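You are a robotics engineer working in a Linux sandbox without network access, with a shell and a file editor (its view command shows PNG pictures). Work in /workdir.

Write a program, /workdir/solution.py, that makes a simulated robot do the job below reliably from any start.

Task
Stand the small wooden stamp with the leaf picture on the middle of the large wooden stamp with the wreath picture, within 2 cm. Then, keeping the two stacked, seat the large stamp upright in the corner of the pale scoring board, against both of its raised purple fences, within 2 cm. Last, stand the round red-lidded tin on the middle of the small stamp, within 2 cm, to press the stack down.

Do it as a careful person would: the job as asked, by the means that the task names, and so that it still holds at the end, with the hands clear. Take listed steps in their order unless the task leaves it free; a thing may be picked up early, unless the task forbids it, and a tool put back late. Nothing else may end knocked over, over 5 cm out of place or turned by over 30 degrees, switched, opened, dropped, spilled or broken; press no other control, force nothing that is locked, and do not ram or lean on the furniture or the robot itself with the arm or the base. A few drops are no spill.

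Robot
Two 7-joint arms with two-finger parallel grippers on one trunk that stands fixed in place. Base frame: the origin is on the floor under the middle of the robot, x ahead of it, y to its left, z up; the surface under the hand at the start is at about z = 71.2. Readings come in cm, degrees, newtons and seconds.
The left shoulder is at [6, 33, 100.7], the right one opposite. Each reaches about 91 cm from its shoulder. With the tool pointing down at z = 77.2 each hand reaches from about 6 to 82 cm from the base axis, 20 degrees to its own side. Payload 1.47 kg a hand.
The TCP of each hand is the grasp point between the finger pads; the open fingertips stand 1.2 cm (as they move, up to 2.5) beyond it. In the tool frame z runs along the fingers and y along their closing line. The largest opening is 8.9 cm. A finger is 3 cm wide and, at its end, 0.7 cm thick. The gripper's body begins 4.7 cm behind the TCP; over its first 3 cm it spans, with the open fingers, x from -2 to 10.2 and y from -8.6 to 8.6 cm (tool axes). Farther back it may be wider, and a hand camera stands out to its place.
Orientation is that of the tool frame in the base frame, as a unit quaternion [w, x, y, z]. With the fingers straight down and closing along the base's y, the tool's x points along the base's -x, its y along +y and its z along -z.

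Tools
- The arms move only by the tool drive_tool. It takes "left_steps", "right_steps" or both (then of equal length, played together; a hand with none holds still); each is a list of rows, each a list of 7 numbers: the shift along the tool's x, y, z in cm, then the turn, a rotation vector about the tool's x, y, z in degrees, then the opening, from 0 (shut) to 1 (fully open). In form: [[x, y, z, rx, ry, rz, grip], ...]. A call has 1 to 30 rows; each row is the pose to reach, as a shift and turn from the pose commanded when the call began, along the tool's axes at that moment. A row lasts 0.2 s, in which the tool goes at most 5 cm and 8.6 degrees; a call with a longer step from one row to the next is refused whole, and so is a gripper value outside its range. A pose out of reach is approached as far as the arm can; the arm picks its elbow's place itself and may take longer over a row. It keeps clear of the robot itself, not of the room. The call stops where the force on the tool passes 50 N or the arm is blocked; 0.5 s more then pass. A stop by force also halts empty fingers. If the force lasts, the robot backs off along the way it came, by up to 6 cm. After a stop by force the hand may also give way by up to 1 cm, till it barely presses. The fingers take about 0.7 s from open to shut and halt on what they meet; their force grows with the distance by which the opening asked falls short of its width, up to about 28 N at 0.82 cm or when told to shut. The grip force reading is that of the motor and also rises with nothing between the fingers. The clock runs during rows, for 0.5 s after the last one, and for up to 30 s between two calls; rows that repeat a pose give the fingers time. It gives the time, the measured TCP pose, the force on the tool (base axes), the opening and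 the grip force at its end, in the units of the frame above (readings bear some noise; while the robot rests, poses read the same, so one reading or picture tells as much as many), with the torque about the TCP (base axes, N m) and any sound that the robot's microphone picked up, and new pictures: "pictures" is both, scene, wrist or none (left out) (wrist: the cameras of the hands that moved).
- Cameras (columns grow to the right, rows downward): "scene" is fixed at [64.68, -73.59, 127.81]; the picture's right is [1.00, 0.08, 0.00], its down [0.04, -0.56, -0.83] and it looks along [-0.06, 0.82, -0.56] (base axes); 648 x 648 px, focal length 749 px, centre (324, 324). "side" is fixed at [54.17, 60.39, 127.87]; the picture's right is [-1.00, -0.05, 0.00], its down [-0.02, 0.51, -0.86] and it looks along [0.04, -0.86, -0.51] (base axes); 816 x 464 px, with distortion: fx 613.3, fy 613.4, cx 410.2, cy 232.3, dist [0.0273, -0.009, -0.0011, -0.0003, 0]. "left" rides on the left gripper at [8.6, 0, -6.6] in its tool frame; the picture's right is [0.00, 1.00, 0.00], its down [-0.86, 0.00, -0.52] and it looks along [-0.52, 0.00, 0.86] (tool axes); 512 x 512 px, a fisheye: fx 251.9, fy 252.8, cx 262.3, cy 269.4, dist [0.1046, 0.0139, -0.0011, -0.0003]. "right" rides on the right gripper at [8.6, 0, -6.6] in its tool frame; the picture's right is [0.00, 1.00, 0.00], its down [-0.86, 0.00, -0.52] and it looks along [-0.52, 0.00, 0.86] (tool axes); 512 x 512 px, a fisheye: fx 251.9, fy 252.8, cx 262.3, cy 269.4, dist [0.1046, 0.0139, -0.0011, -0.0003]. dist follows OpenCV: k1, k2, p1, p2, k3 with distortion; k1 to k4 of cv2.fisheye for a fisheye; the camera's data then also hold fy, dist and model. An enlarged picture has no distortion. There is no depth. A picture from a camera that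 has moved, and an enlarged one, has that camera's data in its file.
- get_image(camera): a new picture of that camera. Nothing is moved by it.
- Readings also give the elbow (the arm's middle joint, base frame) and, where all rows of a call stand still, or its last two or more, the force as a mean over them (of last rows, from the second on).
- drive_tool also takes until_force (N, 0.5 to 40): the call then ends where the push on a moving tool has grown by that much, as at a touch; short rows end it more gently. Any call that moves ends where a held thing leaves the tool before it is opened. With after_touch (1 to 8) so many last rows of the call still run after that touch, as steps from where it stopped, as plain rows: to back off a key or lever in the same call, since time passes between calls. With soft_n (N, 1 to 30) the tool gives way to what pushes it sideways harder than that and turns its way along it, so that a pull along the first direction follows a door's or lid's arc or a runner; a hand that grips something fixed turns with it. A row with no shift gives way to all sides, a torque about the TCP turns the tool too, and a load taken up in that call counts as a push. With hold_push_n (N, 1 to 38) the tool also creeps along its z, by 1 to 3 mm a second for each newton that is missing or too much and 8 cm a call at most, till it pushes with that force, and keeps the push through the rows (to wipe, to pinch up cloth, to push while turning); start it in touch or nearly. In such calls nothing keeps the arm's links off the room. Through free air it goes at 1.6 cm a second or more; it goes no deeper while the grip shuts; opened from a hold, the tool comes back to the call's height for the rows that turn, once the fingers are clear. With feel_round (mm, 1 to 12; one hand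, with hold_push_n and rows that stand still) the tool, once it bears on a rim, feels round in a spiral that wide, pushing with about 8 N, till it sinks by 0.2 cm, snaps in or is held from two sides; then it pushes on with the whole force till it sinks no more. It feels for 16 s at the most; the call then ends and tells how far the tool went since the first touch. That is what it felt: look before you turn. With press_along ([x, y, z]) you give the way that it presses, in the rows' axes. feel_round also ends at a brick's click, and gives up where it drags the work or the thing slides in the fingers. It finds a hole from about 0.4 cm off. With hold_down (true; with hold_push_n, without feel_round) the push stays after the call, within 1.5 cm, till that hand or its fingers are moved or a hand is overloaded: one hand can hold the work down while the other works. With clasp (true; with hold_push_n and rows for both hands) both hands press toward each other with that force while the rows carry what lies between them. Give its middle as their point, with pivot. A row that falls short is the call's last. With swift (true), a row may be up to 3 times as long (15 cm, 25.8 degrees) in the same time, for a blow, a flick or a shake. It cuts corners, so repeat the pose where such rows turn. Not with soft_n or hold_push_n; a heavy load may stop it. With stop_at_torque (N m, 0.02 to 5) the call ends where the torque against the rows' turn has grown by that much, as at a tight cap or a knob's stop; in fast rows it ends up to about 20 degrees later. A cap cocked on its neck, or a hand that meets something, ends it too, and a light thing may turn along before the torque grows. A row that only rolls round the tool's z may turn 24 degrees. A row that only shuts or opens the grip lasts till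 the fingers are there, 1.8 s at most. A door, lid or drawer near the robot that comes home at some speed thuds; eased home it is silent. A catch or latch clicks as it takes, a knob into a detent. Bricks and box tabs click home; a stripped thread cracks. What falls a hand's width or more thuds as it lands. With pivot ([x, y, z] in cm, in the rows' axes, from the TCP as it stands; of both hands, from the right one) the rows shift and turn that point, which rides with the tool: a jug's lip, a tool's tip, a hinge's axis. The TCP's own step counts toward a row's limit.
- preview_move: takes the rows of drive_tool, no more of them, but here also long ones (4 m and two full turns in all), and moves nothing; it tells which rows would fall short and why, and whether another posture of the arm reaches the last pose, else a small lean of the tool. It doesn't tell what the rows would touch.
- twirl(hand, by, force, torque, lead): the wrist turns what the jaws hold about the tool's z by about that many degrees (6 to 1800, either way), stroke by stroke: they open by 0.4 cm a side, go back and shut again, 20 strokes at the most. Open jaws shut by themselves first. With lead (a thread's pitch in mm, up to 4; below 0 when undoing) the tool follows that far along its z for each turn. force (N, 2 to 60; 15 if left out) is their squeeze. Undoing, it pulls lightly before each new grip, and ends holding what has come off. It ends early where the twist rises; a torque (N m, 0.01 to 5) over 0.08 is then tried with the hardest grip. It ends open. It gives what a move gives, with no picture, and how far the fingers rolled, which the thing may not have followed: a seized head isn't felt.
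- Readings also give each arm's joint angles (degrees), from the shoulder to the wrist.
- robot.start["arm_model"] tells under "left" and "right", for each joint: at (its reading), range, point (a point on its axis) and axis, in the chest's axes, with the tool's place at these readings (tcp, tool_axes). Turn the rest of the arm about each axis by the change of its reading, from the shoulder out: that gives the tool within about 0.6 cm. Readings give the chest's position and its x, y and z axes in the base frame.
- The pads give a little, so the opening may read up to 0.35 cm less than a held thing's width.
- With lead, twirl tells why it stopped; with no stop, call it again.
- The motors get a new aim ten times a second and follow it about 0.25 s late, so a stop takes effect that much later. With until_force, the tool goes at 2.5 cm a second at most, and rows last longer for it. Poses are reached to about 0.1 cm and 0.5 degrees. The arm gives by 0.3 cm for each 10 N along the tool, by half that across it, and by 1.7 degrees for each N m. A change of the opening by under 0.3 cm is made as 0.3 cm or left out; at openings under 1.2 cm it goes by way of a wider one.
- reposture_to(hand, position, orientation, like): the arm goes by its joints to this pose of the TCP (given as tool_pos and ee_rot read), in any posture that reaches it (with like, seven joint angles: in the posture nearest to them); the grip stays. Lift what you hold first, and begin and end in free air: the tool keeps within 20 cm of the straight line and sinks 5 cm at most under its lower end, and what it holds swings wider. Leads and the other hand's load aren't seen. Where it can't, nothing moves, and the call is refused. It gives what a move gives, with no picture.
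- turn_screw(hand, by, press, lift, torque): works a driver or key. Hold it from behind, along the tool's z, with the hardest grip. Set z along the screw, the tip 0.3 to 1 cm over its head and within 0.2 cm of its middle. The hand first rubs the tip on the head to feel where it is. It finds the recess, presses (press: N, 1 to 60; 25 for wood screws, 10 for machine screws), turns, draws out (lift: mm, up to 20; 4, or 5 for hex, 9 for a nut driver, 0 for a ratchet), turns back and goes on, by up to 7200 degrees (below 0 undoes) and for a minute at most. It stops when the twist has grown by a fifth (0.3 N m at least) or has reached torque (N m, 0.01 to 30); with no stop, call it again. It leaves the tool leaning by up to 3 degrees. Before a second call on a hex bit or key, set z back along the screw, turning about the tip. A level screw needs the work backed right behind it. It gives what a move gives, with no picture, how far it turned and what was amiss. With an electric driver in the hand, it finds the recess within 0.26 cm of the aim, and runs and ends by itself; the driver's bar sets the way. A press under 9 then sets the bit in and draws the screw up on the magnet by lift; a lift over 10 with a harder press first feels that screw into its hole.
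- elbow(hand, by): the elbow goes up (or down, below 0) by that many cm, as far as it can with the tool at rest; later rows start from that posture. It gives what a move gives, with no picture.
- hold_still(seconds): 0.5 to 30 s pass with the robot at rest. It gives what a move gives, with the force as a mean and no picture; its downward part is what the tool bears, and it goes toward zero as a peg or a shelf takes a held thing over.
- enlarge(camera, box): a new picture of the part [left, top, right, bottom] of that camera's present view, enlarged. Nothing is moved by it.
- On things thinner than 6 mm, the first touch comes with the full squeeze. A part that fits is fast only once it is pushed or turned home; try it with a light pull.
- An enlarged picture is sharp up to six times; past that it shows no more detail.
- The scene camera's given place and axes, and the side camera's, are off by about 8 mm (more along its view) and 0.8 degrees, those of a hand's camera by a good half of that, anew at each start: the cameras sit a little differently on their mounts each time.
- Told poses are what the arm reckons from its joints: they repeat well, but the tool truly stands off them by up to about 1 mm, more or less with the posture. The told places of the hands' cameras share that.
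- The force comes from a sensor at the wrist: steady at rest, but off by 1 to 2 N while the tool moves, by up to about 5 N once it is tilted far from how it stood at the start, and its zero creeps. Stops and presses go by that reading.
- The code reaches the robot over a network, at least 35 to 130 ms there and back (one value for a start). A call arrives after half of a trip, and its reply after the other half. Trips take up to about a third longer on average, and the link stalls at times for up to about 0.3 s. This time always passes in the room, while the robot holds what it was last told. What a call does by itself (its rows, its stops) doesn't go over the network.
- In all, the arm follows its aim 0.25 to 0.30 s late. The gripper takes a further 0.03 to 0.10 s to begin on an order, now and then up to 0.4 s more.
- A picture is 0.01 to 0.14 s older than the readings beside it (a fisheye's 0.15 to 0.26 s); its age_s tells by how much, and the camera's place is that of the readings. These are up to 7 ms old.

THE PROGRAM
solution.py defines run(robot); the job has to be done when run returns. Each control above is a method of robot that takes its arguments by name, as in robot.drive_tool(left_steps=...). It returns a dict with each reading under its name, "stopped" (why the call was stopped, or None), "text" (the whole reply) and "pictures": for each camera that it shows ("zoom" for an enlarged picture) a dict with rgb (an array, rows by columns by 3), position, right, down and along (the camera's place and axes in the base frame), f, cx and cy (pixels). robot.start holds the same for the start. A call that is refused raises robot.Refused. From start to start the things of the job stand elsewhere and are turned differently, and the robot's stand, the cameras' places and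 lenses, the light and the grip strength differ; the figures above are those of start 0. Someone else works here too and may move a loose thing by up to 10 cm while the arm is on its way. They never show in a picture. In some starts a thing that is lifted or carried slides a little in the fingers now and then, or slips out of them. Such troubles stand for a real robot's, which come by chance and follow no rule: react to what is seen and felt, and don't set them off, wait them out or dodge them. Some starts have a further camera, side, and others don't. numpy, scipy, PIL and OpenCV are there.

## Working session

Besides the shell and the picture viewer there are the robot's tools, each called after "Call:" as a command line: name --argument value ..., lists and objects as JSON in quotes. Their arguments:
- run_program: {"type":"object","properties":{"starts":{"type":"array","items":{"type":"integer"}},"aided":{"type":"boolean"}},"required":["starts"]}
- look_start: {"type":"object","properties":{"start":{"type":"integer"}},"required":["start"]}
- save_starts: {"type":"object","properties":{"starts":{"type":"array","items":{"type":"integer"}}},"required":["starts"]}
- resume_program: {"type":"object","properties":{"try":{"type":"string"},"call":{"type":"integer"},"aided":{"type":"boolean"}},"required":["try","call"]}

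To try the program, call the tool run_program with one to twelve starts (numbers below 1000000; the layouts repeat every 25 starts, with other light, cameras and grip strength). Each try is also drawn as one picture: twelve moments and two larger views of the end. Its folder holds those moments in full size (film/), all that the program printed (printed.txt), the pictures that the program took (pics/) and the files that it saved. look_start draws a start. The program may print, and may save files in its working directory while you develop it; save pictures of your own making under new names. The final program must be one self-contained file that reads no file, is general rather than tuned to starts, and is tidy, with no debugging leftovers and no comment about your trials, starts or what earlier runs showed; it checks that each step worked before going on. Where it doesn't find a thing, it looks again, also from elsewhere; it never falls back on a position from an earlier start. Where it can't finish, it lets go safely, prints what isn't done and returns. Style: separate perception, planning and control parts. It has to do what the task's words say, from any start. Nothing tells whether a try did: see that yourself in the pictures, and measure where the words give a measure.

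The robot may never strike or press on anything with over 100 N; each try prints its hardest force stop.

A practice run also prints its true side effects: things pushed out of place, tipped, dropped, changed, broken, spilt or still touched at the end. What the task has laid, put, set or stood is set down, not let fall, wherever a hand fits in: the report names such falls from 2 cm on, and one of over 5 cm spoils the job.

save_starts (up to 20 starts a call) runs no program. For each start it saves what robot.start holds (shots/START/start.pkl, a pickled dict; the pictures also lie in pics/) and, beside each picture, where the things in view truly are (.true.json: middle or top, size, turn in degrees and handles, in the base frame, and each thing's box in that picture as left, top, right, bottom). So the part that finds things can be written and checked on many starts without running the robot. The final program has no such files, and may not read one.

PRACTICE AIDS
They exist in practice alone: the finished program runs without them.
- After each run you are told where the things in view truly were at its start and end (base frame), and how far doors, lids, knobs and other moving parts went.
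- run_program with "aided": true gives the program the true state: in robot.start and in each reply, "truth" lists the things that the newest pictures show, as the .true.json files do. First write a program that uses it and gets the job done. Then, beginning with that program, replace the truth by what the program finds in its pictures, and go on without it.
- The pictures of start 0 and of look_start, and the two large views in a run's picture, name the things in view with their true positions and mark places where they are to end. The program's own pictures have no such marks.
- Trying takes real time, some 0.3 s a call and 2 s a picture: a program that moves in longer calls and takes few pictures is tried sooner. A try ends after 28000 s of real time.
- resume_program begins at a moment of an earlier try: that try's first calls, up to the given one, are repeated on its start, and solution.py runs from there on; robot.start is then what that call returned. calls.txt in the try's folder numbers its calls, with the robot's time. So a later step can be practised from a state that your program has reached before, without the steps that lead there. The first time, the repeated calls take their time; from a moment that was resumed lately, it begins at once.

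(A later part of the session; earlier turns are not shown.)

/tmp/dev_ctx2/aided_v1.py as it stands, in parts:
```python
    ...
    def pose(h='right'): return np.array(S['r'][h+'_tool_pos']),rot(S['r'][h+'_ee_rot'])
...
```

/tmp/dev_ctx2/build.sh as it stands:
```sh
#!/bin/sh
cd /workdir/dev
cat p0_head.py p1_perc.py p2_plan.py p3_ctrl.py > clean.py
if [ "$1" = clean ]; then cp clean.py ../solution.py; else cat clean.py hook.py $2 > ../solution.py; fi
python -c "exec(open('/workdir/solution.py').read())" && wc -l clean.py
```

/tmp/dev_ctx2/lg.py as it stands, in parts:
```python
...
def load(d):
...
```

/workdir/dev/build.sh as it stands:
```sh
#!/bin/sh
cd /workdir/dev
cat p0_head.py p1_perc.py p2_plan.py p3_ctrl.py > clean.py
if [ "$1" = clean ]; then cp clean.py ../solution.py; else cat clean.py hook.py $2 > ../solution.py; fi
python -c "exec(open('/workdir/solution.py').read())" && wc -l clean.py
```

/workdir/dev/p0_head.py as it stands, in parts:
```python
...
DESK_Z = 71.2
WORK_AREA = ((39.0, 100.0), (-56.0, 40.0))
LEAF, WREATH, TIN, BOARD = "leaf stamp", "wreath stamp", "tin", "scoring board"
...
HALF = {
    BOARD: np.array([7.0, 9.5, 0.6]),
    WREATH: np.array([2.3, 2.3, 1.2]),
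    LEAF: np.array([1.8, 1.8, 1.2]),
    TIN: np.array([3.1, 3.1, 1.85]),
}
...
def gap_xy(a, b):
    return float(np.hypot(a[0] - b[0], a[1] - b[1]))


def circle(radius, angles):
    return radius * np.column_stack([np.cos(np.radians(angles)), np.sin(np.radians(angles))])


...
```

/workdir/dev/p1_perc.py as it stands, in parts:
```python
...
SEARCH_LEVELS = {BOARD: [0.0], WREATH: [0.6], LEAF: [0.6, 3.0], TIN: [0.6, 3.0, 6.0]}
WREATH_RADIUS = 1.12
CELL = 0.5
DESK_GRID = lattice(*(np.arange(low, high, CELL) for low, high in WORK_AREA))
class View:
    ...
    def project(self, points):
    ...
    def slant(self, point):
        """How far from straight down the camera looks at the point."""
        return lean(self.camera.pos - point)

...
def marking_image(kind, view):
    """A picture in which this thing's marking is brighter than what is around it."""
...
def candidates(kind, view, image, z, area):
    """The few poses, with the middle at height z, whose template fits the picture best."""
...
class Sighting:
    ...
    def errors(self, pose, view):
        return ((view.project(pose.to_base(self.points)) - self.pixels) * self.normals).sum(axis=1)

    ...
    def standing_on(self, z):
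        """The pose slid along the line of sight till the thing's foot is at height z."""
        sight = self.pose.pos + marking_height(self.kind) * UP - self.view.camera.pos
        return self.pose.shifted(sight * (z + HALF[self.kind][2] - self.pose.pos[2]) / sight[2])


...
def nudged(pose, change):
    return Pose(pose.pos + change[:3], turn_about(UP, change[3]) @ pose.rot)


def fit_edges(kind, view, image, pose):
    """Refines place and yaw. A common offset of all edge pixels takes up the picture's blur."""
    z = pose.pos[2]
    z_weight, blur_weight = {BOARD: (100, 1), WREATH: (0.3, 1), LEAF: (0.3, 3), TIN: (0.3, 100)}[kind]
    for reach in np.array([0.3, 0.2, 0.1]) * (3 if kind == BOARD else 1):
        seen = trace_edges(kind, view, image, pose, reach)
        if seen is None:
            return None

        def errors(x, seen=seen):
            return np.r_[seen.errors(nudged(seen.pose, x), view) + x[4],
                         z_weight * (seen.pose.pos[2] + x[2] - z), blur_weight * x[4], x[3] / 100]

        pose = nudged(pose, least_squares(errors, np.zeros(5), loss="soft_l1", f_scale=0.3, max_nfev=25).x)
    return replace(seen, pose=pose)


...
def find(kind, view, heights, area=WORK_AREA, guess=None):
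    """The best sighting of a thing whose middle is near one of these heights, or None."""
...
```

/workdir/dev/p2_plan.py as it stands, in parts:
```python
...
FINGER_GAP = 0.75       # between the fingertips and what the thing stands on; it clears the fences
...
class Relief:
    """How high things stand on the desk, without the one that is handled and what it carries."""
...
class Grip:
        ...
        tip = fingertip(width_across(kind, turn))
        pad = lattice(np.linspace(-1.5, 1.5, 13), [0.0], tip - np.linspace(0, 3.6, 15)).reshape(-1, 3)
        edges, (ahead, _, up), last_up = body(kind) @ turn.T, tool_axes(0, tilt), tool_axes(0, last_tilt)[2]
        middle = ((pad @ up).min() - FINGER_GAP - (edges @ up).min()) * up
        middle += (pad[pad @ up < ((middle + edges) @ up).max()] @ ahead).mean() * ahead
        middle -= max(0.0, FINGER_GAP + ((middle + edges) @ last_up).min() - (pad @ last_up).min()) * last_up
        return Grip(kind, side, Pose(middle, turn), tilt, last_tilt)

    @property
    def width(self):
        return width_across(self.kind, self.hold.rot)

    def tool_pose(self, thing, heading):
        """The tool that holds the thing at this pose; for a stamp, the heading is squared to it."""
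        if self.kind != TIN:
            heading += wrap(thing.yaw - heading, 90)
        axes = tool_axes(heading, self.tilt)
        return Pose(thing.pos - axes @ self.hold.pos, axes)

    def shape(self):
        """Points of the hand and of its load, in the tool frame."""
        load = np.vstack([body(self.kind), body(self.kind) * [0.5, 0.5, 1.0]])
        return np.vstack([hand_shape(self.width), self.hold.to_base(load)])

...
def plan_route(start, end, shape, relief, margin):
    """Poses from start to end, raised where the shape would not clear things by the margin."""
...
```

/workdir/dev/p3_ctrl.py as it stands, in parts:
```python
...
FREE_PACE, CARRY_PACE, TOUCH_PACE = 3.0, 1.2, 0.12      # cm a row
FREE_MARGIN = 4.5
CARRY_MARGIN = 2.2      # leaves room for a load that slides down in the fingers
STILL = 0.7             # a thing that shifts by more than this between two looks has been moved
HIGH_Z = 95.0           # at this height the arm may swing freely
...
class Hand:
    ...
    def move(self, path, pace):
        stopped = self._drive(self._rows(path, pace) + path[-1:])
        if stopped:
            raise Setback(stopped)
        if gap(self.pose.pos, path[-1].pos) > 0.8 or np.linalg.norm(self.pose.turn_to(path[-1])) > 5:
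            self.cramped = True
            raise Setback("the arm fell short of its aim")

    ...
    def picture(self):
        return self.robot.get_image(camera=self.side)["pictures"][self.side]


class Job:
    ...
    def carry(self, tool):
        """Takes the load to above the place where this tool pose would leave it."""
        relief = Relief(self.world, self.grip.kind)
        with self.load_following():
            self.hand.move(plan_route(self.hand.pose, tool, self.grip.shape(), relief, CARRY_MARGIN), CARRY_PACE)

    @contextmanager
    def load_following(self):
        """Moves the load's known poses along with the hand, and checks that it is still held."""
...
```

View /workdir/runs/011_start15/film.png

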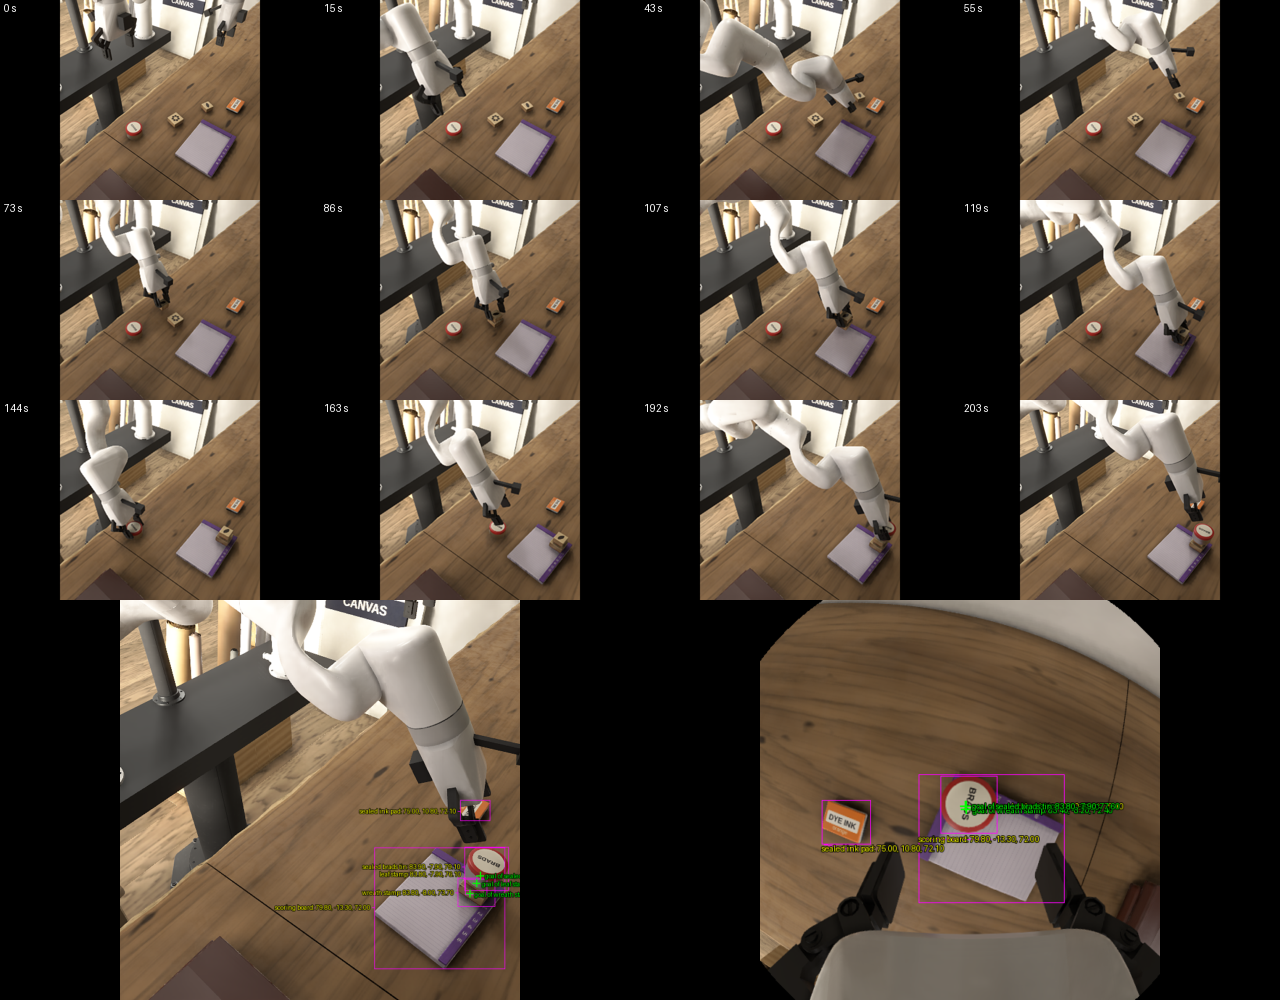

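```bash
cd /workdir; sed -n 36,66p runs/011_start15/trace.txt | cut -c1-250; python - <<'E'
import pickle,numpy as np
log=pickle.load(open('runs/011_start15/log.pkl','rb'))
for i,(tag,name,kw,r) in enumerate(log,1):
    if 55<=i<=80:
        print(i,tag[-30:],name,r.get('t'),[(t['name'][:9],t.get('centre',t.get('top')),t['yaw']) for t in r.get('truth') or [] if t['name'] in('scoring board face','wreath stamp')], r.get('sound'))
print(log[71][3]['text'][:1500])
E
```

```text
43 set_down>feel t=84.6 r p=[58.99, -11.07, 77.17] o=3.6 g=22.6 F=[-0.4, 0.2, 0.4] q=[-93, -56, 122, 118, 65, 19, 4] el=[12, -8, 115] stopped in row 22 (right hand): the force on the tool changed by as much as was asked; the
44 let_go>set_opening t=86.0 r p=[58.99, -11.07, 77.17] o=5.41 g=0.0 F=[0.0, 0.3, 0.0] q=[-93, -56, 122, 118, 65, 19, 4] el=[12, -7, 115] 
45 let_go>rise_to>move t=88.0 r p=[58.95, -11.12, 83.14] o=5.41 g=0.0 F=[0.0, 0.2, 0.0] q=[-86, -52, 112, 120, 58, 26, 8] el=[9, -8, 117] 
47 review>look_down>travel>move t=89.9 r p=[55.69, -12.83, 86.1] o=8.87 g=0.1 F=[0.1, 0.3, -0.1] q=[-96, -20, 124, 132, 65, 13, -51] el=[12, -21, 127] 
   COVERED 0.96
   look 48 review>look_down>look: scor [74.8, -14.2, 71.8] e=[-0.2, 0.0, -0.0] y=0 | wrea [59.6, -11.3, 72.4] e=[-0.1, 0.0, 0.0] y=2 | leaf [59.6, -11.3, 74.8] e=[-0.1, 0.0, 0.0] y=0
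   PLAN wreath right 30>30 h -13>0 to [77.6, -8.6, 75.9]
50 pick_up>travel>move t=94.8 r p=[59.06, -11.12, 80.65] o=8.87 g=0.0 F=[0.2, 0.2, 0.1] q=[-90, -53, 117, 120, 62, 22, 3] el=[11, -8, 117] 
   look 51 pick_up>confirm>look: scor [74.8, -14.1, 71.8] e=[-0.2, 0.1, -0.0] y=0 | leaf [59.5, -11.3, 74.8] e=[-0.2, 0.0, 0.0] y=0
52 pick_up>move t=97.4 r p=[59.06, -11.14, 80.66] o=6.39 g=0.1 F=[0.2, 0.1, 0.0] q=[-90, -53, 117, 120, 62, 22, 3] el=[11, -8, 117] 
53 pick_up>feel t=100.7 r p=[59.01, -11.21, 74.74] o=6.39 g=0.1 F=[0.0, 0.3, 0.2] q=[-96, -57, 127, 117, 70, 16, -3] el=[13, -7, 114] 
   look 54 pick_up>confirm>look: scor [74.9, -14.2, 71.8] e=[-0.1, 0.0, -0.0] y=0 | leaf [59.5, -11.3, 74.8] e=[-0.2, 0.0, 0.0] y=0
55 pick_up>set_opening t=103.6 r p=[59.01, -11.23, 74.77] o=4.61 g=22.2 F=[0.4, 0.0, 0.7] q=[-96, -57, 127, 117, 70, 16, -3] el=[13, -7, 114] 
56 bring_over_goal>carry>move t=106.8 r p=[69.6, -8.59, 78.54] o=4.61 g=23.3 F=[0.0, 0.0, -0.3] q=[-113, -59, 129, 96, 64, 24, -13] el=[20, -10, 113] 
   look 57 bring_over_goal>check_load>look: scor [74.8, -14.2, 71.8] e=[-0.2, -0.0, -0.0] y=0 | wrea? [70.1, -8.5, 76.2] e=[-0.2, 0.1, -0.0] y=1 | leaf [70.2, -8.6, 78.7] e=[-0.1, -0.1, 0.1] y=-0
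58 bring_over_goal>carry>move t=110.2 r p=[76.96, -9.46, 78.56] o=4.61 g=22.9 F=[0.1, 0.2, -0.3] q=[-124, -68, 128, 77, 61, 31, -9] el=[26, -12, 109] 
   look 59 bring_over_goal>check_load>look: scor [74.9, -14.3, 71.8] e=[-0.1, -0.1, -0.0] y=0 | wrea? [77.4, -9.4, 76.3] e=[-0.3, 0.1, 0.1] y=1 | leaf [77.5, -9.4, 78.7] e=[-0.2, -0.0, 0.1] y=-0
60 seat>set_down>move t=112.5 r p=[77.06, -9.38, 78.58] o=4.61 g=22.0 F=[0.0, 0.1, -0.4] q=[-125, -68, 128, 76, 60, 32, -8] el=[26, -12, 109] 
61 seat>set_down>feel t=118.1 r p=[77.02, -9.35, 75.98] o=4.61 g=22.8 F=[0.5, 0.1, 0.6] q=[-126, -71, 130, 76, 62, 30, -9] el=[26, -12, 107] stopped in row 25 (right hand): the force on the tool changed by as much as was asked; the
62 seat>move t=119.4 r p=[76.98, -9.34, 76.1] o=4.61 g=22.6 F=[0.1, 0.2, -0.2] q=[-126, -71, 130, 76, 62, 30, -8] el=[26, -12, 107] 
63 seat>feel t=122.6 r p=[77.99, -8.43, 76.13] o=4.61 g=22.4 F=[-0.4, -0.2, -0.3] q=[-127, -73, 129, 71, 61, 32, -6] el=[27, -12, 106] 
64 seat>set_down>move t=123.6 r p=[77.99, -8.43, 76.13] o=4.61 g=22.2 F=[-0.4, -0.4, -0.4] q=[-127, -73, 129, 71, 61, 32, -6] el=[27, -12, 106] 
65 seat>set_down>feel t=124.9 r p=[78.01, -8.42, 76.08] o=4.61 g=22.8 F=[0.1, 0.0, 0.2] q=[-127, -73, 129, 71, 61, 32, -6] el=[27, -12, 106] stopped in row 4 (right hand): the force on the tool changed by as much as was asked; the 
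66 let_go>set_opening t=126.3 r p=[78.01, -8.42, 76.08] o=6.39 g=0.0 F=[0.1, 0.1, -0.1] q=[-127, -73, 129, 71, 61, 32, -6] el=[27, -12, 106] 
67 let_go>rise_to>move t=128.3 r p=[78.02, -8.4, 82.09] o=6.39 g=0.0 F=[0.2, 0.0, 0.0] q=[-125, -67, 125, 73, 58, 36, -5] el=[26, -12, 109] 
69 review>look_down>travel>move t=130.0 r p=[74.64, -9.65, 87.42] o=8.87 g=0.1 F=[0.3, -0.2, -0.1] q=[-124, -52, 130, 86, 62, 36, -35] el=[23, -14, 116] 
   COVERED 0.99
   look 70 review>look_down>look: scor [75.2, -14.1, 71.8] e=[-0.1, -0.0, -0.0] y=0 | wrea [78.6, -8.4, 73.6] e=[-0.1, -0.0, -0.1] y=-1 | leaf [78.6, -8.4, 76.0] e=[-0.1, 0.0, -0.1] y=-1
   PLAN tin right 30>30 h 10>19 to [78.4, -8.5, 80.5]
72 pick_up>travel>move t=134.9 r p=[50.19, -25.33, 81.19] o=8.87 g=0.1 F=[0.1, -0.2, 0.1] q=[-108, -14, 130, 142, 102, 3, -85] el=[13, -24, 128] 
   look 73 pick_up>confirm>look: tin [50.5, -25.1, 73.0] e=[-0.2, 0.1, 0.0] y=0
55 pick_up>set_opening drive_tool 103.6 [('wreath st', [59.7, -11.4, 72.4], 77.0), ('scoring b', [75.0, -14.2, 72.4], -90.0)] None
56 bring_over_goal>carry>move drive_tool 106.8 [('wreath st', [70.3, -8.6, 76.2], 89.0), ('scoring b', [75.0, -14.2, 72.4], -90.0)] None
57 ring_over_goal>check_load>look get_image None [('wreath st', [70.3, -8.6, 76.2], 89.0), ('scoring b', [75.0, -14.2, 72.4], -90.0)] None
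58 bring_over_goal>carry>move drive_tool 110.2 [('wreath st', [77.7, -9.5, 76.2], 89.0), ('scoring b', [75.0, -14.2, 72.4], -90.0)] None
59 ring_over_goal>check_load>look get_image None [('wreath st', [77.7, -9.5, 76.2], 89.0), ('scoring b', [75.0, -14.2, 72.4], -90.0)] None
60 seat>set_down>move drive_tool 112.5 [('wreath st', [77.8, -9.4, 76.2], 89.0), ('scoring b', [75.0, -14.2, 72.4], -90.0)] None
61 seat>set_down>feel drive_tool 118.1 [('wreath st', [77.7, -9.4, 73.6], 89.0), ('scoring b', [75.0, -14.2, 72.4], -90.0)] None
62 seat>move drive_tool 119.4 [('wreath st', [77.7, -9.4, 73.7], 89.0), ('scoring b', [75.0, -14.2, 72.4], -90.0)] None
63 seat>feel drive_tool 122.6 [('wreath st', [78.7, -8.5, 73.8], 89.0), ('scoring b', [75.2, -14.1, 72.4], -91.0)] None
64 seat>set_down>move drive_tool 123.6 [('wreath st', [78.7, -8.5, 73.8], 89.0), ('scoring b', [75.2, -14.1, 72.4], -91.0)] None
65 seat>set_down>feel drive_tool 124.9 [('wreath st', [78.7, -8.4, 73.7], 89.0), ('scoring b', [75.3, -14.1, 72.4], -91.0)] None
66 let_go>set_opening drive_tool 126.3 [('wreath st', [78.7, -8.4, 73.7], 89.0), ('scoring b', [75.3, -14.1, 72.4], -91.0)] None
67 let_go>rise_to>move drive_tool 128.3 [('wreath st', [78.7, -8.4, 73.7], 89.0), ('scoring b', [75.3, -14.1, 72.4], -91.0)] None
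68 ew>look_down>travel>can_follow preview_move None [('wreath st', [78.7, -8.4, 73.7], 89.0), ('scoring b', [75.3, -14.1, 72.4], -91.0)] None
69 review>look_down>travel>move drive_tool 130.0 [('wreath st', [78.7, -8.4, 73.7], 89.0), ('scoring b', [75.3, -14.1, 72.4], -91.0)] None
70 review>look_down>look get_image None [('wreath st', [78.7, -8.4, 73.7], 89.0), ('scoring b', [75.3, -14.1, 72.4], -91.0)] None
71 pick_up>travel>can_follow preview_move None [('wreath st', [78.7, -8.4, 73.7], 89.0), ('scoring b', [75.3, -14.1, 72.4], -91.0)] None
72 pick_up>travel>move drive_tool 134.9 [('wreath st', [78.7, -8.4, 73.7], 89.0), ('scoring b', [75.3, -14.1, 72.4], -91.0)] None
73 pick_up>confirm>look get_image None [('wreath st', [78.7, -8.4, 73.7], 89.0), ('scoring b', [75.3, -14.1, 72.4], -91.0)] None
74 pick_up>move drive_tool 137.5 [('wreath st', [78.7, -8.4, 73.7], 89.0), ('scoring b', [75.3, -14.1, 72.4], -91.0)] None
75 pick_up>feel drive_tool 141.2 [('wreath st', [78.7, -8.4, 73.7], 89.0), ('scoring b', [75.3, -14.1, 72.4], -91.0)] None
76 pick_up>confirm>look get_image None [('wreath st', [78.7, -8.4, 73.7], 89.0), ('scoring b', [75.3, -14.1, 72.4], -91.0)] None
77 pick_up>set_opening drive_tool 144.0 [('wreath st', [78.7, -8.4, 73.7], 89.0), ('scoring b', [75.3, -14.1, 72.4], -91.0)] None
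78 bring_over_goal>carry>move drive_tool 149.6 [('wreath st', [83.8, -8.0, 73.7], 84.0), ('scoring b', [79.8, -13.3, 72.4], -96.0)] None
79 ring_over_goal>check_load>look get_image None [('wreath st', [83.8, -8.0, 73.7], 84.0), ('scoring b', [79.8, -13.3, 72.4], -96.0)] None
80 >leave_on_free_spot>carry>move drive_tool 153.6 [('wreath st', [83.8, -8.0, 73.7], 84.0), ('scoring b', [79.8, -13.3, 72.4], -96.0)] None
t: 134.9
left_tool_pos: [41.95, 41.98, 97.97]
left_ee_rot: [0.0, -0.001, 1.0, 0.002]
left_force: [-0.1, -0.1, 0.2]
left_wrist_torque: [0.01, -0.03, 0.0]
left_opening: 8.87
left_finger_force: 0.1
left_joint angles: [-103.0, 68.8, 119.8, 129.1, -54.9, 97.6, -145.6]
left_elbow: [4.5, 59.69, 113.71]
right_tool_pos: [50.19, -25.33, 81.19]
right_ee_rot: [-0.02, 0.963, 0.081, 0.256]
right_force: [0.1, -0.2, 0.1]
right_wrist_torque: [0.03, 0.02, 0.03]
right_opening: 8.87
right_finger_force: 0.1
right_joint angles: [-107.7, -14.4, 129.6, 142.4, 102.1, 3.1, -85.4]
right_elbow: [13.01, -24.2, 128.2]
right joints allow a turn about the tool's z of: [310.0, -100.0]
chest position: [0.01, -0.01, 100.7]
chest axes: [[1.0, -0.0001, 0.0], [0.0001, 1.0, 0.0], [0.0, 0.0, 1.0]]
```

```bash
cd /workdir; cat dev/lg.py; python - <<'E'
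import pickle,numpy as np
log=pickle.load(open('runs/011_start15/log.pkl','rb'))
for i in (76,77,78):
    r=log[i][3]; print(i+1,r.get('right_tool_pos'),[t for t in r['truth'] if 'tin' in t['name']])
E
```

```text
import pickle,sys,time,numpy as np,glob
exec(open('/workdir/dev/p0_head.py').read()+open('/workdir/dev/p1_perc.py').read())
np.set_printoptions(suppress=True,linewidth=170,precision=2)
N={'leaf stamp':LEAF,'wreath stamp':WREATH,'sealed brads tin':TIN,'scoring board face':BOARD}
def truth(r):
    T={}
    for t in r.get('truth') or []:
        k=N.get(t['name'])
        if k==BOARD: T[k]=Pose.level(np.array(t['top'])-[0,0,.6],t['yaw']+90)
        elif k: T[k]=Pose.level(t['centre'],t['yaw'])
    return T
def load(d):
    log=pickle.load(open(f'/workdir/runs/{d}/log.pkl','rb')); pics={i+1:(x[0],list(x[3]['pictures'].values())[0],x[3]) for i,x in enumerate(log) if x[1]=='get_image'}
    import os
    f=f'/workdir/runs/{d}/mount.npy'
    if not os.path.exists(f):
        sv=[p for tag,p,r in pics.values() if 'survey' in tag][:5]
        ss=sorted(filter(None,[find(k,View(p,np.zeros(6)),[DESK_Z+HALF[k][2]]) for p in sv for k in (BOARD,WREATH,LEAF,TIN)]),key=lambda s:s.distance)
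        np.save(f,calibrate(ss,{k:DESK_Z for k in HALF}))
    m=np.load(f)
    return {n:(tag,View(p,m),truth(r),r) for n,(tag,p,r) in pics.items()}
77 [50.33, -25.16, 74.48] [{'name': 'sealed brads tin', 'centre': [50.7, -25.2, 73.1], 'size': [6.2, 6.2, 3.7], 'yaw': 164.0, 'tilt': 0, 'foot_top_z': [71.2, 74.9]}]
78 [70.7, -11.07, 77.9] [{'name': 'sealed brads tin', 'centre': [69.9, -11.4, 74.2], 'size': [6.2, 6.2, 3.7], 'yaw': -176.0, 'tilt': 0, 'foot_top_z': [72.3, 76.1]}]
79 None [{'name': 'sealed brads tin', 'centre': [69.9, -11.4, 74.2], 'size': [6.2, 6.2, 3.7], 'yaw': -176.0, 'tilt': 0, 'foot_top_z': [72.3, 76.1]}]
```

```bash
cd /workdir; cat > dev/z1.py <<'E'
exec(open('/workdir/dev/lg.py').read())
import os
rows=[]
for d in sys.argv[1:]:
    P=load(os.path.basename(d))
    for n,(tag,v,T,r) in P.items():
        if 'survey' in tag or 'look_down' in tag:
            for k in (TIN,LEAF,WREATH):
                if k in T:
                    s=find(k,v,DESK_Z+HALF[k][2]+np.array(SEARCH_LEVELS[k]))
                    if s and gap_xy(s.standing_on(T[k].pos[2]-HALF[k][2]).pos,T[k].pos)<1.5: rows.append((k,s.distance,s.pose.pos[2]-T[k].pos[2],v.slant(s.pose.pos)))
pickle.dump(rows,open('/tmp/z%d.pkl'%os.getpid(),'wb'))
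E
rm -f /tmp/z*.pkl; (python dev/z1.py runs/011_start1[5-9] runs/009_start* & python dev/z1.py runs/011_start2* runs/010_start[4678]; wait); python - <<'E'
import pickle,glob,numpy as np
R=sum((pickle.load(open(f,'rb')) for f in glob.glob('/tmp/z*.pkl')),[])
for k in ('tin','leaf stamp','wreath stamp'):
    a=np.array([r[1:] for r in R if r[0]==k])
    for lo,hi in ((0,23),(23,28),(28,33),(33,38),(38,43)):
        e=a[(a[:,0]>=lo)&(a[:,0]<hi),1]
        if len(e): print(k,lo,hi,len(e),np.round([e.min(),e.mean(),e.max()],2),'doubt',round(.4+(lo/30)**2,2))
E
```

```text
tin 0 23 29 [-0.16  0.13  0.36] doubt 0.4
tin 23 28 15 [-0.15  0.85  2.79] doubt 0.99
tin 28 33 28 [0.22 0.69 2.56] doubt 1.27
tin 33 38 11 [0.39 0.78 1.98] doubt 1.61
tin 38 43 1 [0.5 0.5 0.5] doubt 2.0
leaf stamp 0 23 44 [-0.51 -0.18  0.14] doubt 0.4
leaf stamp 23 28 12 [-0.73 -0.19  0.22] doubt 0.99
leaf stamp 28 33 29 [-1.04 -0.3   0.77] doubt 1.27
leaf stamp 33 38 4 [-0.86  0.09  1.78] doubt 1.61
leaf stamp 38 43 8 [-1.49  0.26  1.92] doubt 2.0
wreath stamp 0 23 6 [0.07 0.14 0.25] doubt 0.4
wreath stamp 23 28 26 [0.04 0.16 0.29] doubt 0.99
wreath stamp 28 33 17 [0.08 0.25 0.73] doubt 1.27
wreath stamp 33 38 13 [0.26 0.32 0.38] doubt 1.61
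wreath stamp 38 43 6 [0.22 0.36 0.52] doubt 2.0
```

```bash
cd /workdir; python - <<'E'
import pickle,glob,numpy as np
R=sum((pickle.load(open(f,'rb')) for f in glob.glob('/tmp/z*.pkl')),[])
for r in sorted(R,key=lambda r:-abs(r[2]))[:14]: print(r[0],np.round(r[1:],1))
E
```

```text
tin [25.6  2.8 14.7]
tin [29.1  2.6 39.3]
tin [28.   2.  17.2]
tin [34.1  2.  35.9]
leaf stamp [41.1  1.9 45.4]
leaf stamp [36.7  1.8 43.2]
tin [32.5  1.8 41.5]
tin [27.6  1.7  7.5]
tin [27.9  1.7  4.5]
tin [26.3  1.7 42.4]
tin [26.9  1.5 20.1]
tin [33.2  1.5 43.3]
leaf stamp [39.6 -1.5 43.2]
tin [29.6  1.3 22.6]
```

```bash
cd /workdir; cat > dev/z2.py <<'E'
exec(open('/workdir/dev/lg.py').read())
tiles=[]
for d in ('009_start2','011_start16','011_start19','010_start7'):
    P=load(d)
    for n,(tag,v,T,r) in P.items():
        if 'survey' in tag and TIN in T and n<18:
            s=find(TIN,v,DESK_Z+HALF[TIN][2]+np.array(SEARCH_LEVELS[TIN]))
            if s:
                e=s.pose.pos[2]-T[TIN].pos[2]; print(d,n,round(s.distance,1),round(e,1),round(s.quality,2),round(s.contrast,2))
                if e>1.2 or len(tiles)==0:
                    c=v.project(T[TIN].pos+[0,0,1.85]).astype(int); im=cv2.copyMakeBorder(v.picture['rgb'],50,50,50,50,0)[c[1]+5:c[1]+95,c[0]+5:c[0]+95]
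                    im=cv2.resize(im,None,fx=4,fy=4,interpolation=cv2.INTER_CUBIC)
                    for p in s.pixels: cv2.circle(im,tuple(((p-c+45+.5)*4).astype(int)),1,(0,0,255),-1)
                    tiles.append(im)
tiles=tiles[:8]
while len(tiles)%4: tiles.append(0*tiles[0])
cv2.imwrite('/workdir/dev/m.png',np.vstack([np.hstack(tiles[i:i+4]) for i in range(0,len(tiles),4)])[...,::-1])
E
python dev/z2.py
```

```text
009_start2 5 32.5 1.8 1.0 0.54
009_start2 8 27.9 1.7 1.0 0.56
009_start2 14 30.6 0.4 1.0 0.55
011_start16 5 41.0 0.5 1.0 0.54
011_start16 8 34.1 2.0 1.0 0.56
011_start16 11 29.2 0.5 1.0 0.58
011_start16 14 34.2 1.1 1.0 0.56
011_start19 5 33.1 0.5 1.0 0.56
011_start19 8 32.0 0.5 1.0 0.58
011_start19 11 26.3 0.5 1.0 0.56
011_start19 14 26.3 1.7 1.0 0.55
010_start7 8 36.0 0.5 1.0 0.53
010_start7 11 26.9 1.5 1.0 0.55
```

View /workdir/dev/m.png

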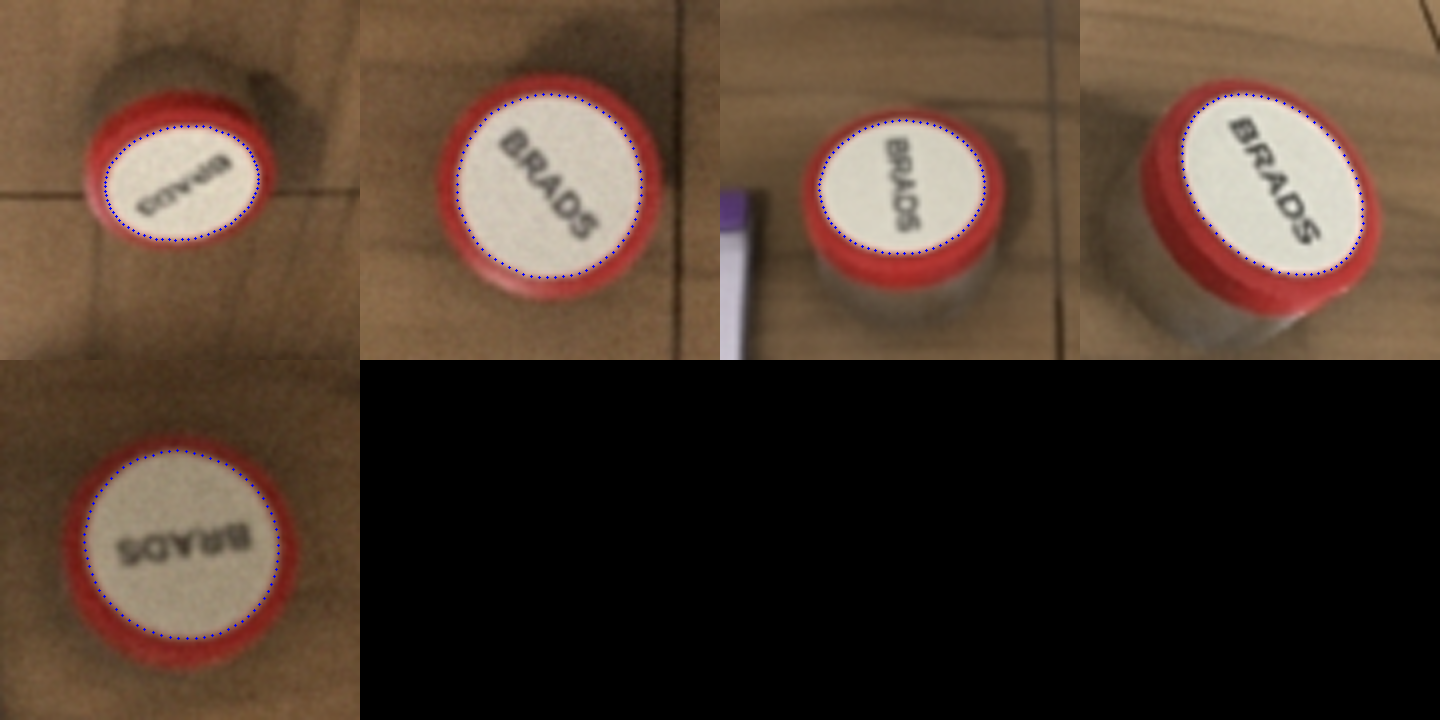

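```bash
cd /workdir; cat > dev/z3.py <<'E'
exec(open('/workdir/dev/lg.py').read())
P=load('009_start2'); tag,v,T,r=P[8]; im=marking_image(TIN,v)
ls=least_squares
def spy(f,x0,**k):
    R=ls(f,x0,**k); print('     ',R.nfev,R.status,np.round(R.x,2),round(R.cost,2),np.round(np.median(R.fun),2)); return R
least_squares=spy
print(T[TIN].pos)
for z in DESK_Z+HALF[TIN][2]+np.array(SEARCH_LEVELS[TIN]):
    for p in list(candidates(TIN,v,im,z,WORK_AREA))[:1]:
        print(p.pos); s=fit_edges(TIN,v,im,p); print('  ->',s and (s.pose.pos,s.quality,s.contrast))
E
python dev/z3.py
```

```text
[ 60.7 -27.7  73. ]
[ 60.55 -27.82  73.65]
      25 2 [ 0.02  0.01 -0.12 10.29 -0.  ] 0.41 -0.0
      25 0 [ -0.     0.    -0.   -10.27  -0.  ] 0.4 -0.01
      25 0 [-0.    0.    0.   10.29 -0.  ] 0.4 -0.01
  -> (array([ 60.57, -27.81,  73.52]), 1.0, 0.5631812214851379)
[ 60.21 -27.82  76.05]
      25 0 [  0.27   0.01  -1.81 -15.21  -0.  ] 4.24 -0.01
      25 0 [-0.   -0.01  0.42 19.53 -0.  ] 0.49 -0.02
      25 0 [-0.   -0.    0.05 19.82 -0.  ] 0.48 -0.02
  -> (array([ 60.47, -27.82,  74.71]), 1.0, 0.5632450580596924)
[ 59.53 -27.99  79.05]
      12 2 [ 0.01 -0.07 -0.15  6.53 -0.  ] 9.08 -0.02
      20 2 [ 0.    0.01 -0.02 -4.23 -0.  ] 6.11 -0.03
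      5 2 [ 0.    0.01  0.   -0.03 -0.  ] 4.78 -0.0
  -> (array([ 59.54, -28.04,  78.89]), 0.2361111111111111, 0.5723595023155212)
```

```bash
cd /workdir/dev; python - <<'E'
s=open('p1_perc.py').read()
s=s.replace('''    z_weight, blur_weight = {BOARD: (100, 1), WREATH: (0.3, 1), LEAF: (0.3, 3), TIN: (0.3, 100)}[kind]
''','')
s=s.replace('''            return np.r_[seen.errors(nudged(seen.pose, x), view) + x[4],
                         z_weight * (seen.pose.pos[2] + x[2] - z), blur_weight * x[4], x[3] / 100]
''','''            drift = [seen.pose.pos[2] + x[2] - z, x[3], x[4]]
            return np.r_[seen.errors(nudged(seen.pose, x), view) + x[4], np.multiply(FIRMNESS[kind], drift)]
''')
s=s.replace('''WREATH_RADIUS = 1.12
''','''# How firmly a fit holds the height, the yaw and the offset that stands for blur.
FIRMNESS = {BOARD: (100, 0.01, 1), WREATH: (0.3, 0.01, 1), LEAF: (0.3, 0.01, 3), TIN: (0.1, 100, 100)}
WREATH_RADIUS = 1.12
''')
open('p1_perc.py','w').write(s)
E
cd ..; python dev/z3.py; rm -f /tmp/z*.pkl; (python dev/z1.py runs/011_start1[5-9] runs/009_start* & python dev/z1.py runs/011_start2* runs/010_start[4678]; wait); cat > dev/z4.py <<'E'
import pickle,glob,numpy as np
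R=sum((pickle.load(open(f,'rb')) for f in glob.glob('/tmp/z*.pkl')),[])
for k in ('tin',):
    a=np.array([r[1:] for r in R if r[0]==k])
    for lo,hi in ((0,23),(23,28),(28,33),(33,38),(38,43)):
        e=a[(a[:,0]>=lo)&(a[:,0]<hi),1]
        if len(e): print(k,lo,hi,len(e),np.round([e.min(),e.mean(),e.max()],2),'doubt',round(.4+(lo/30)**2,2))
E
python dev/z4.py
```

```text
[ 60.7 -27.7  73. ]
[ 60.55 -27.82  73.65]
      8 3 [ 0.06  0.01 -0.57  0.   -0.  ] 0.41 -0.0
      3 2 [-0.  0. -0.  0. -0.] 0.38 -0.01
      3 2 [-0. -0.  0.  0. -0.] 0.38 -0.0
  -> (array([ 60.61, -27.81,  73.08]), 1.0, 0.5660364627838135)
[ 60.21 -27.82  76.05]
      15 2 [ 0.35  0.02 -2.77 -0.   -0.  ] 4.17 0.0
      7 2 [ 0.05 -0.   -0.21  0.   -0.  ] 0.42 -0.0
      3 2 [-0.  0.  0. -0. -0.] 0.42 -0.0
  -> (array([ 60.61, -27.81,  73.08]), 1.0, 0.5660994052886963)
[ 59.53 -27.99  79.05]
      5 2 [ 0.02 -0.07 -0.3   0.   -0.  ] 9.08 -0.01
      4 2 [ 0.04 -0.01 -0.16  0.   -0.  ] 6.58 -0.01
      4 2 [ 0.01 -0.   -0.04  0.   -0.  ] 5.46 -0.0
  -> (array([ 59.61, -28.07,  78.55]), 0.2222222222222222, 0.5772401094436646)
tin 0 23 27 [-0.16  0.02  0.24] doubt 0.4
tin 23 28 9 [-0.15 -0.04  0.05] doubt 0.99
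tin 28 33 31 [-0.19  0.04  0.3 ] doubt 1.27
tin 33 38 15 [-0.12  0.06  0.28] doubt 1.61
tin 38 43 2 [0.03 0.07 0.11] doubt 2.0
```

```bash
cd /workdir/dev; python - <<'E'
s=open('p3_ctrl.py').read()
s=s.replace('''CARRY_MARGIN = 2.2      # leaves room for a load that slides down in the fingers
''','')
s=s.replace('''        relief = Relief(self.world, self.grip.kind)
        with self.load_following():
            self.hand.move(plan_route(self.hand.pose, tool, self.grip.shape(), relief, CARRY_MARGIN), CARRY_PACE)
''','''        grip = self.grip
        route = plan_route(self.hand.pose, tool, grip.shape(), Relief(self.world, grip.kind), grip.margin)
        with self.load_following():
            self.hand.move(route, CARRY_PACE)
''')
open('p3_ctrl.py','w').write(s)
s=open('p2_plan.py').read()
s=s.replace('''    def tool_pose(self, thing, heading):
''','''    @property
    def margin(self):
        """How high the load is carried: it still clears things if it slides down to the fingertips."""
        return 2 * HALF[self.kind][2] - FINGER_GAP + 0.6

    def tool_pose(self, thing, heading):
''')
open('p2_plan.py','w').write(s)
E
./build.sh
```

```text
1304 clean.py
```

Call:
run_program --starts '[15,1,5,9,10,12,13,14]' --aided true

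```text
start 15: the program ran to its end; ended at 175 s after 89 calls; force stops 0; side effects: none; picture: runs/012_start15/film.png
truly, at the start (base frame, cm): leaf stamp middle [66.1, 2.5, 72.4], turned -113.0 degrees; wreath stamp middle [59.7, -11.3, 72.4], turned 75.0 degrees; scoring board face top [75.0, -14.2, 72.4], turned -90.0 degrees; sealed brads tin middle [50.7, -25.2, 73.0], turned 164.0 degrees; sealed ink pad middle [75.0, 10.8, 72.1], turned -90.0 degrees; middle desk unit top drawer middle [58.4, 45.5, 60.3], slid to 0.0 (shut 0.0, open 31.3); scoring board middle [75.0, -14.2, 72.0], turned -90.0 degrees
truly, at the end (base frame, cm): leaf stamp middle [78.5, -8.5, 76.1], turned 180.0 degrees; wreath stamp middle [78.6, -8.5, 73.7], turned 90.0 degrees; scoring board face top [75.2, -14.1, 72.4], turned -90.0 degrees; sealed brads tin middle [78.4, -8.6, 79.1], turned 176.0 degrees; scoring board middle [75.2, -14.1, 72.0], turned -90.0 degrees; sealed ink pad middle [75.0, 10.8, 72.1], turned -90.0 degrees; felt pen middle [111.2, -17.9, 100.8], turned -88.0 degrees; felt pen middle [111.2, -20.1, 100.8], turned 147.0 degrees; felt pen middle [111.2, -22.0, 100.8], turned 142.0 degrees; felt pen middle [112.4, -18.5, 100.8], turned 154.0 degrees; felt pen middle [111.2, -23.6, 101.2], turned -111.0 degrees; jute pouch middle [113.5, -1.1, 102.4], turned -90.0 degrees; felt pen middle [113.8, -18.6, 100.8], turned 50.0 degrees; jute pouch middle [113.5, -20.8, 102.0], turned -90.0 degrees
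truly, parts that move: middle desk unit top drawer slides from 0 (shut) to 313 (open) mm: 0 at the start, 0 to 0 on the way, 0 at the end
Setback: stopped in row 11 (right hand): the held thing left the tool; the commanded pose is now the measured one.
All three steps are done.

start 1: the program ran to its end; ended at 155 s after 77 calls; force stops 0; side effects: none; picture: runs/012_start1/film.png
truly, at the start (base frame, cm): leaf stamp middle [68.3, -2.5, 72.4], turned 162.0 degrees; wreath stamp middle [61.3, -5.4, 72.4], turned -166.0 degrees; scoring board face top [81.4, -10.0, 72.4], turned -90.0 degrees; sealed brads tin middle [50.0, -28.9, 73.0], turned -105.0 degrees; sealed ink pad middle [81.4, 15.0, 72.1], turned -90.0 degrees; thick leather planner middle [68.5, -57.5, 75.4], turned -93.0 degrees; scoring board middle [81.4, -10.0, 72.0], turned -90.0 degrees; thin leather planner middle [67.0, -58.0, 72.5], turned -91.0 degrees
truly, at the end (base frame, cm): leaf stamp middle [85.0, -4.2, 76.1], turned -180.0 degrees; wreath stamp middle [85.1, -4.1, 73.7], turned 180.0 degrees; scoring board face top [81.7, -9.8, 72.4], turned -90.0 degrees; sealed brads tin middle [85.1, -4.1, 79.1], turned -45.0 degrees; scoring board middle [81.7, -9.8, 72.0], turned -90.0 degrees; sealed ink pad middle [81.4, 15.0, 72.1], turned -90.0 degrees
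All three steps are done.

start 5: the program ran to its end; ended at 145 s after 76 calls; force stops 0; side effects: none; picture: runs/012_start5/film.png
truly, at the start (base frame, cm): leaf stamp middle [53.3, 0.8, 72.4], turned 126.0 degrees; wreath stamp middle [61.6, -13.1, 72.4], turned 119.0 degrees; scoring board face top [75.0, -18.4, 72.4], turned -90.0 degrees; sealed brads tin middle [43.9, -30.2, 73.0], turned -55.0 degrees; sealed ink pad middle [75.0, 6.6, 72.1], turned -90.0 degrees; scoring board middle [75.0, -18.4, 72.0], turned -90.0 degrees
truly, at the end (base frame, cm): leaf stamp middle [78.6, -12.2, 76.1], turned 91.0 degrees; wreath stamp middle [78.7, -12.3, 73.7], turned 90.0 degrees; scoring board face top [75.3, -18.0, 72.4], turned -90.0 degrees; sealed brads tin middle [78.7, -12.1, 79.1], turned -44.0 degrees; scoring board middle [75.3, -18.0, 72.0], turned -90.0 degrees; sealed ink pad middle [75.0, 6.6, 72.1], turned -90.0 degrees; middle desk unit top drawer middle [58.4, 40.5, 60.3], slid to 0.0 (shut 0.0, open 31.3)
truly, parts that move: middle desk unit top drawer slides from 0 (shut) to 313 (open) mm: 0 at the start, 0 to 0 on the way, 0 at the end
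All three steps are done.

start 9: the program ran to its end; ended at 166 s after 86 calls; force stops 0; side effects: none; picture: runs/012_start9/film.png
truly, at the start (base frame, cm): leaf stamp middle [72.5, 8.7, 72.4], turned -119.0 degrees; wreath stamp middle [60.8, -6.7, 72.4], turned -110.0 degrees; scoring board face top [75.0, -8.7, 72.4], turned -90.0 degrees; sealed brads tin middle [77.5, -25.4, 73.0], turned 22.0 degrees; sealed ink pad middle [75.0, 16.3, 72.1], turned -90.0 degrees
truly, at the end (base frame, cm): leaf stamp middle [78.7, -2.9, 76.1], turned -180.0 degrees; wreath stamp middle [78.7, -2.8, 73.7], turned 180.0 degrees; scoring board face top [75.3, -8.5, 72.4], turned -90.0 degrees; sealed brads tin middle [78.9, -2.8, 79.1], turned 38.0 degrees; scoring board middle [75.3, -8.5, 72.0], turned -90.0 degrees; sealed ink pad middle [75.0, 16.3, 72.1], turned -90.0 degrees; jute pouch middle [113.5, -1.1, 102.4], turned -90.0 degrees; middle desk unit top drawer middle [58.4, 45.5, 60.3], slid to 0.0 (shut 0.0, open 31.3); jute pouch middle [113.5, -20.8, 102.0], turned -90.0 degrees
truly, parts that move: middle desk unit top drawer slides from 0 (shut) to 313 (open) mm: 0 at the start, 0 to 0 on the way, 0 at the end
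Setback: the leaf stamp is not where it was.
All three steps are done.

start 10: the program ran to its end; ended at 148 s after 75 calls; force stops 0; side effects: none; picture: runs/012_start10/film.png
truly, at the start (base frame, cm): leaf stamp middle [66.5, 6.7, 72.4], turned 164.0 degrees; wreath stamp middle [64.4, -8.8, 72.4], turned 10.0 degrees; scoring board face top [77.2, -5.0, 72.4], turned -90.0 degrees; sealed brads tin middle [67.1, -21.2, 73.0], turned -42.0 degrees
truly, at the end (base frame, cm): leaf stamp middle [81.0, 0.9, 76.1], turned -180.0 degrees; wreath stamp middle [81.0, 0.9, 73.7], turned 0.0 degrees; scoring board face top [77.6, -4.8, 72.4], turned -90.0 degrees; sealed brads tin middle [81.0, 0.8, 79.1], turned -28.0 degrees; scoring board middle [77.6, -4.8, 72.0], turned -90.0 degrees; sealed ink pad middle [77.2, 20.0, 72.1], turned -90.0 degrees; middle desk unit top drawer middle [63.4, 45.5, 60.3], slid to 0.0 (shut 0.0, open 31.3)
truly, parts that move: middle desk unit top drawer slides from 0 (shut) to 313 (open) mm: 0 at the start, 0 to 0 on the way, 0 at the end; middle desk unit second drawer slides from 0 (shut) to 313 (open) mm: 0 at the start, 0 to 0 on the way, 0 at the end
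All three steps are done.

start 12: the program ran to its end; ended at 212 s after 118 calls; force stops 0; side effects: none; picture: runs/012_start12/film.png
truly, at the start (base frame, cm): leaf stamp middle [61.9, 0.5, 72.4], turned -124.0 degrees; wreath stamp middle [64.9, -16.2, 72.4], turned 18.0 degrees; scoring board face top [80.0, -15.9, 72.4], turned -90.0 degrees; sealed brads tin middle [65.3, -27.0, 73.0], turned 89.0 degrees; sealed ink pad middle [80.0, 9.1, 72.1], turned -90.0 degrees
truly, at the end (base frame, cm): leaf stamp middle [83.5, -9.9, 76.1], turned -180.0 degrees; wreath stamp middle [83.5, -9.9, 73.7], turned 0.0 degrees; scoring board face top [80.1, -15.6, 72.4], turned -90.0 degrees; sealed brads tin middle [83.5, -9.9, 79.1], turned 51.0 degrees; scoring board middle [80.1, -15.6, 72.0], turned -90.0 degrees; sealed ink pad middle [80.0, 9.1, 72.1], turned -90.0 degrees; middle desk unit top drawer middle [63.4, 45.5, 60.3], slid to 0.0 (shut 0.0, open 31.3); thick leather planner middle [73.5, -52.5, 75.4], turned -93.0 degrees
truly, parts that move: middle desk unit top drawer slides from 0 (shut) to 313 (open) mm: 0 at the start, 0 to 0 on the way, 0 at the end; middle desk unit second drawer slides from 0 (shut) to 313 (open) mm: 0 at the start, 0 to 0 on the way, 0 at the end
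Setback: the leaf stamp is not where it was.
Setback: stopped in row 9 (right hand): the held thing left the tool; the commanded pose is now the measured one.
Setback: stopped in row 10 (right hand): the held thing left the tool; the commanded pose is now the measured one.
All three steps are done.

start 13: the program ran to its end; ended at 148 s after 76 calls; force stops 0; side effects: none; picture: runs/012_start13/film.png
truly, at the start (base frame, cm): leaf stamp middle [53.4, 1.5, 72.4], turned 31.0 degrees; wreath stamp middle [63.5, -2.5, 72.4], turned -167.0 degrees; scoring board face top [75.0, -9.0, 72.4], turned -90.0 degrees; sealed brads tin middle [48.5, -24.4, 73.0], turned 44.0 degrees; sealed ink pad middle [75.0, 16.0, 72.1], turned -90.0 degrees; scoring board middle [75.0, -9.0, 72.0], turned -90.0 degrees; thick leather planner middle [68.5, -52.5, 75.4], turned -93.0 degrees; thin leather planner middle [67.0, -53.0, 72.5], turned -91.0 degrees
truly, at the end (base frame, cm): leaf stamp middle [78.9, -3.2, 76.1], turned 0.0 degrees; wreath stamp middle [78.8, -3.2, 73.7], turned 180.0 degrees; scoring board face top [75.4, -8.9, 72.4], turned -90.0 degrees; sealed brads tin middle [78.9, -3.1, 79.1], turned 54.0 degrees; scoring board middle [75.4, -8.9, 72.0], turned -90.0 degrees; sealed ink pad middle [75.0, 16.0, 72.1], turned -90.0 degrees
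All three steps are done.

start 14: the program ran to its end; ended at 161 s after 86 calls; force stops 0; side effects: none; picture: runs/012_start14/film.png
truly, at the start (base frame, cm): leaf stamp middle [52.2, 1.9, 72.4], turned 144.0 degrees; wreath stamp middle [57.5, -13.9, 72.4], turned -66.0 degrees; scoring board face top [75.0, -8.0, 72.4], turned -90.0 degrees; sealed brads tin middle [78.0, -23.7, 73.0], turned 179.0 degrees; scoring board middle [75.0, -8.0, 72.0], turned -90.0 degrees; thick leather planner middle [68.5, -52.5, 75.4], turned -93.0 degrees; thin leather planner middle [67.0, -53.0, 72.5], turned -91.0 degrees; sealed ink pad middle [75.0, 17.0, 72.1], turned -90.0 degrees
truly, at the end (base frame, cm): leaf stamp middle [78.7, -2.2, 76.1], turned 90.0 degrees; wreath stamp middle [78.7, -2.2, 73.7], turned -90.0 degrees; scoring board face top [75.4, -7.8, 72.4], turned -90.0 degrees; sealed brads tin middle [78.8, -2.0, 79.1], turned -167.0 degrees; scoring board middle [75.4, -7.8, 72.0], turned -90.0 degrees; sealed ink pad middle [75.0, 17.0, 72.1], turned -90.0 degrees; jute pouch middle [113.5, -1.1, 102.4], turned -90.0 degrees; middle desk unit top drawer middle [58.4, 45.5, 60.3], slid to 0.0 (shut 0.0, open 31.3); jute pouch middle [113.5, -20.8, 102.0], turned -90.0 degrees
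truly, parts that move: middle desk unit top drawer slides from 0 (shut) to 313 (open) mm: 0 at the start, 0 to 0 on the way, 0 at the end
Setback: the leaf stamp is not where it was.
All three steps are done.
```

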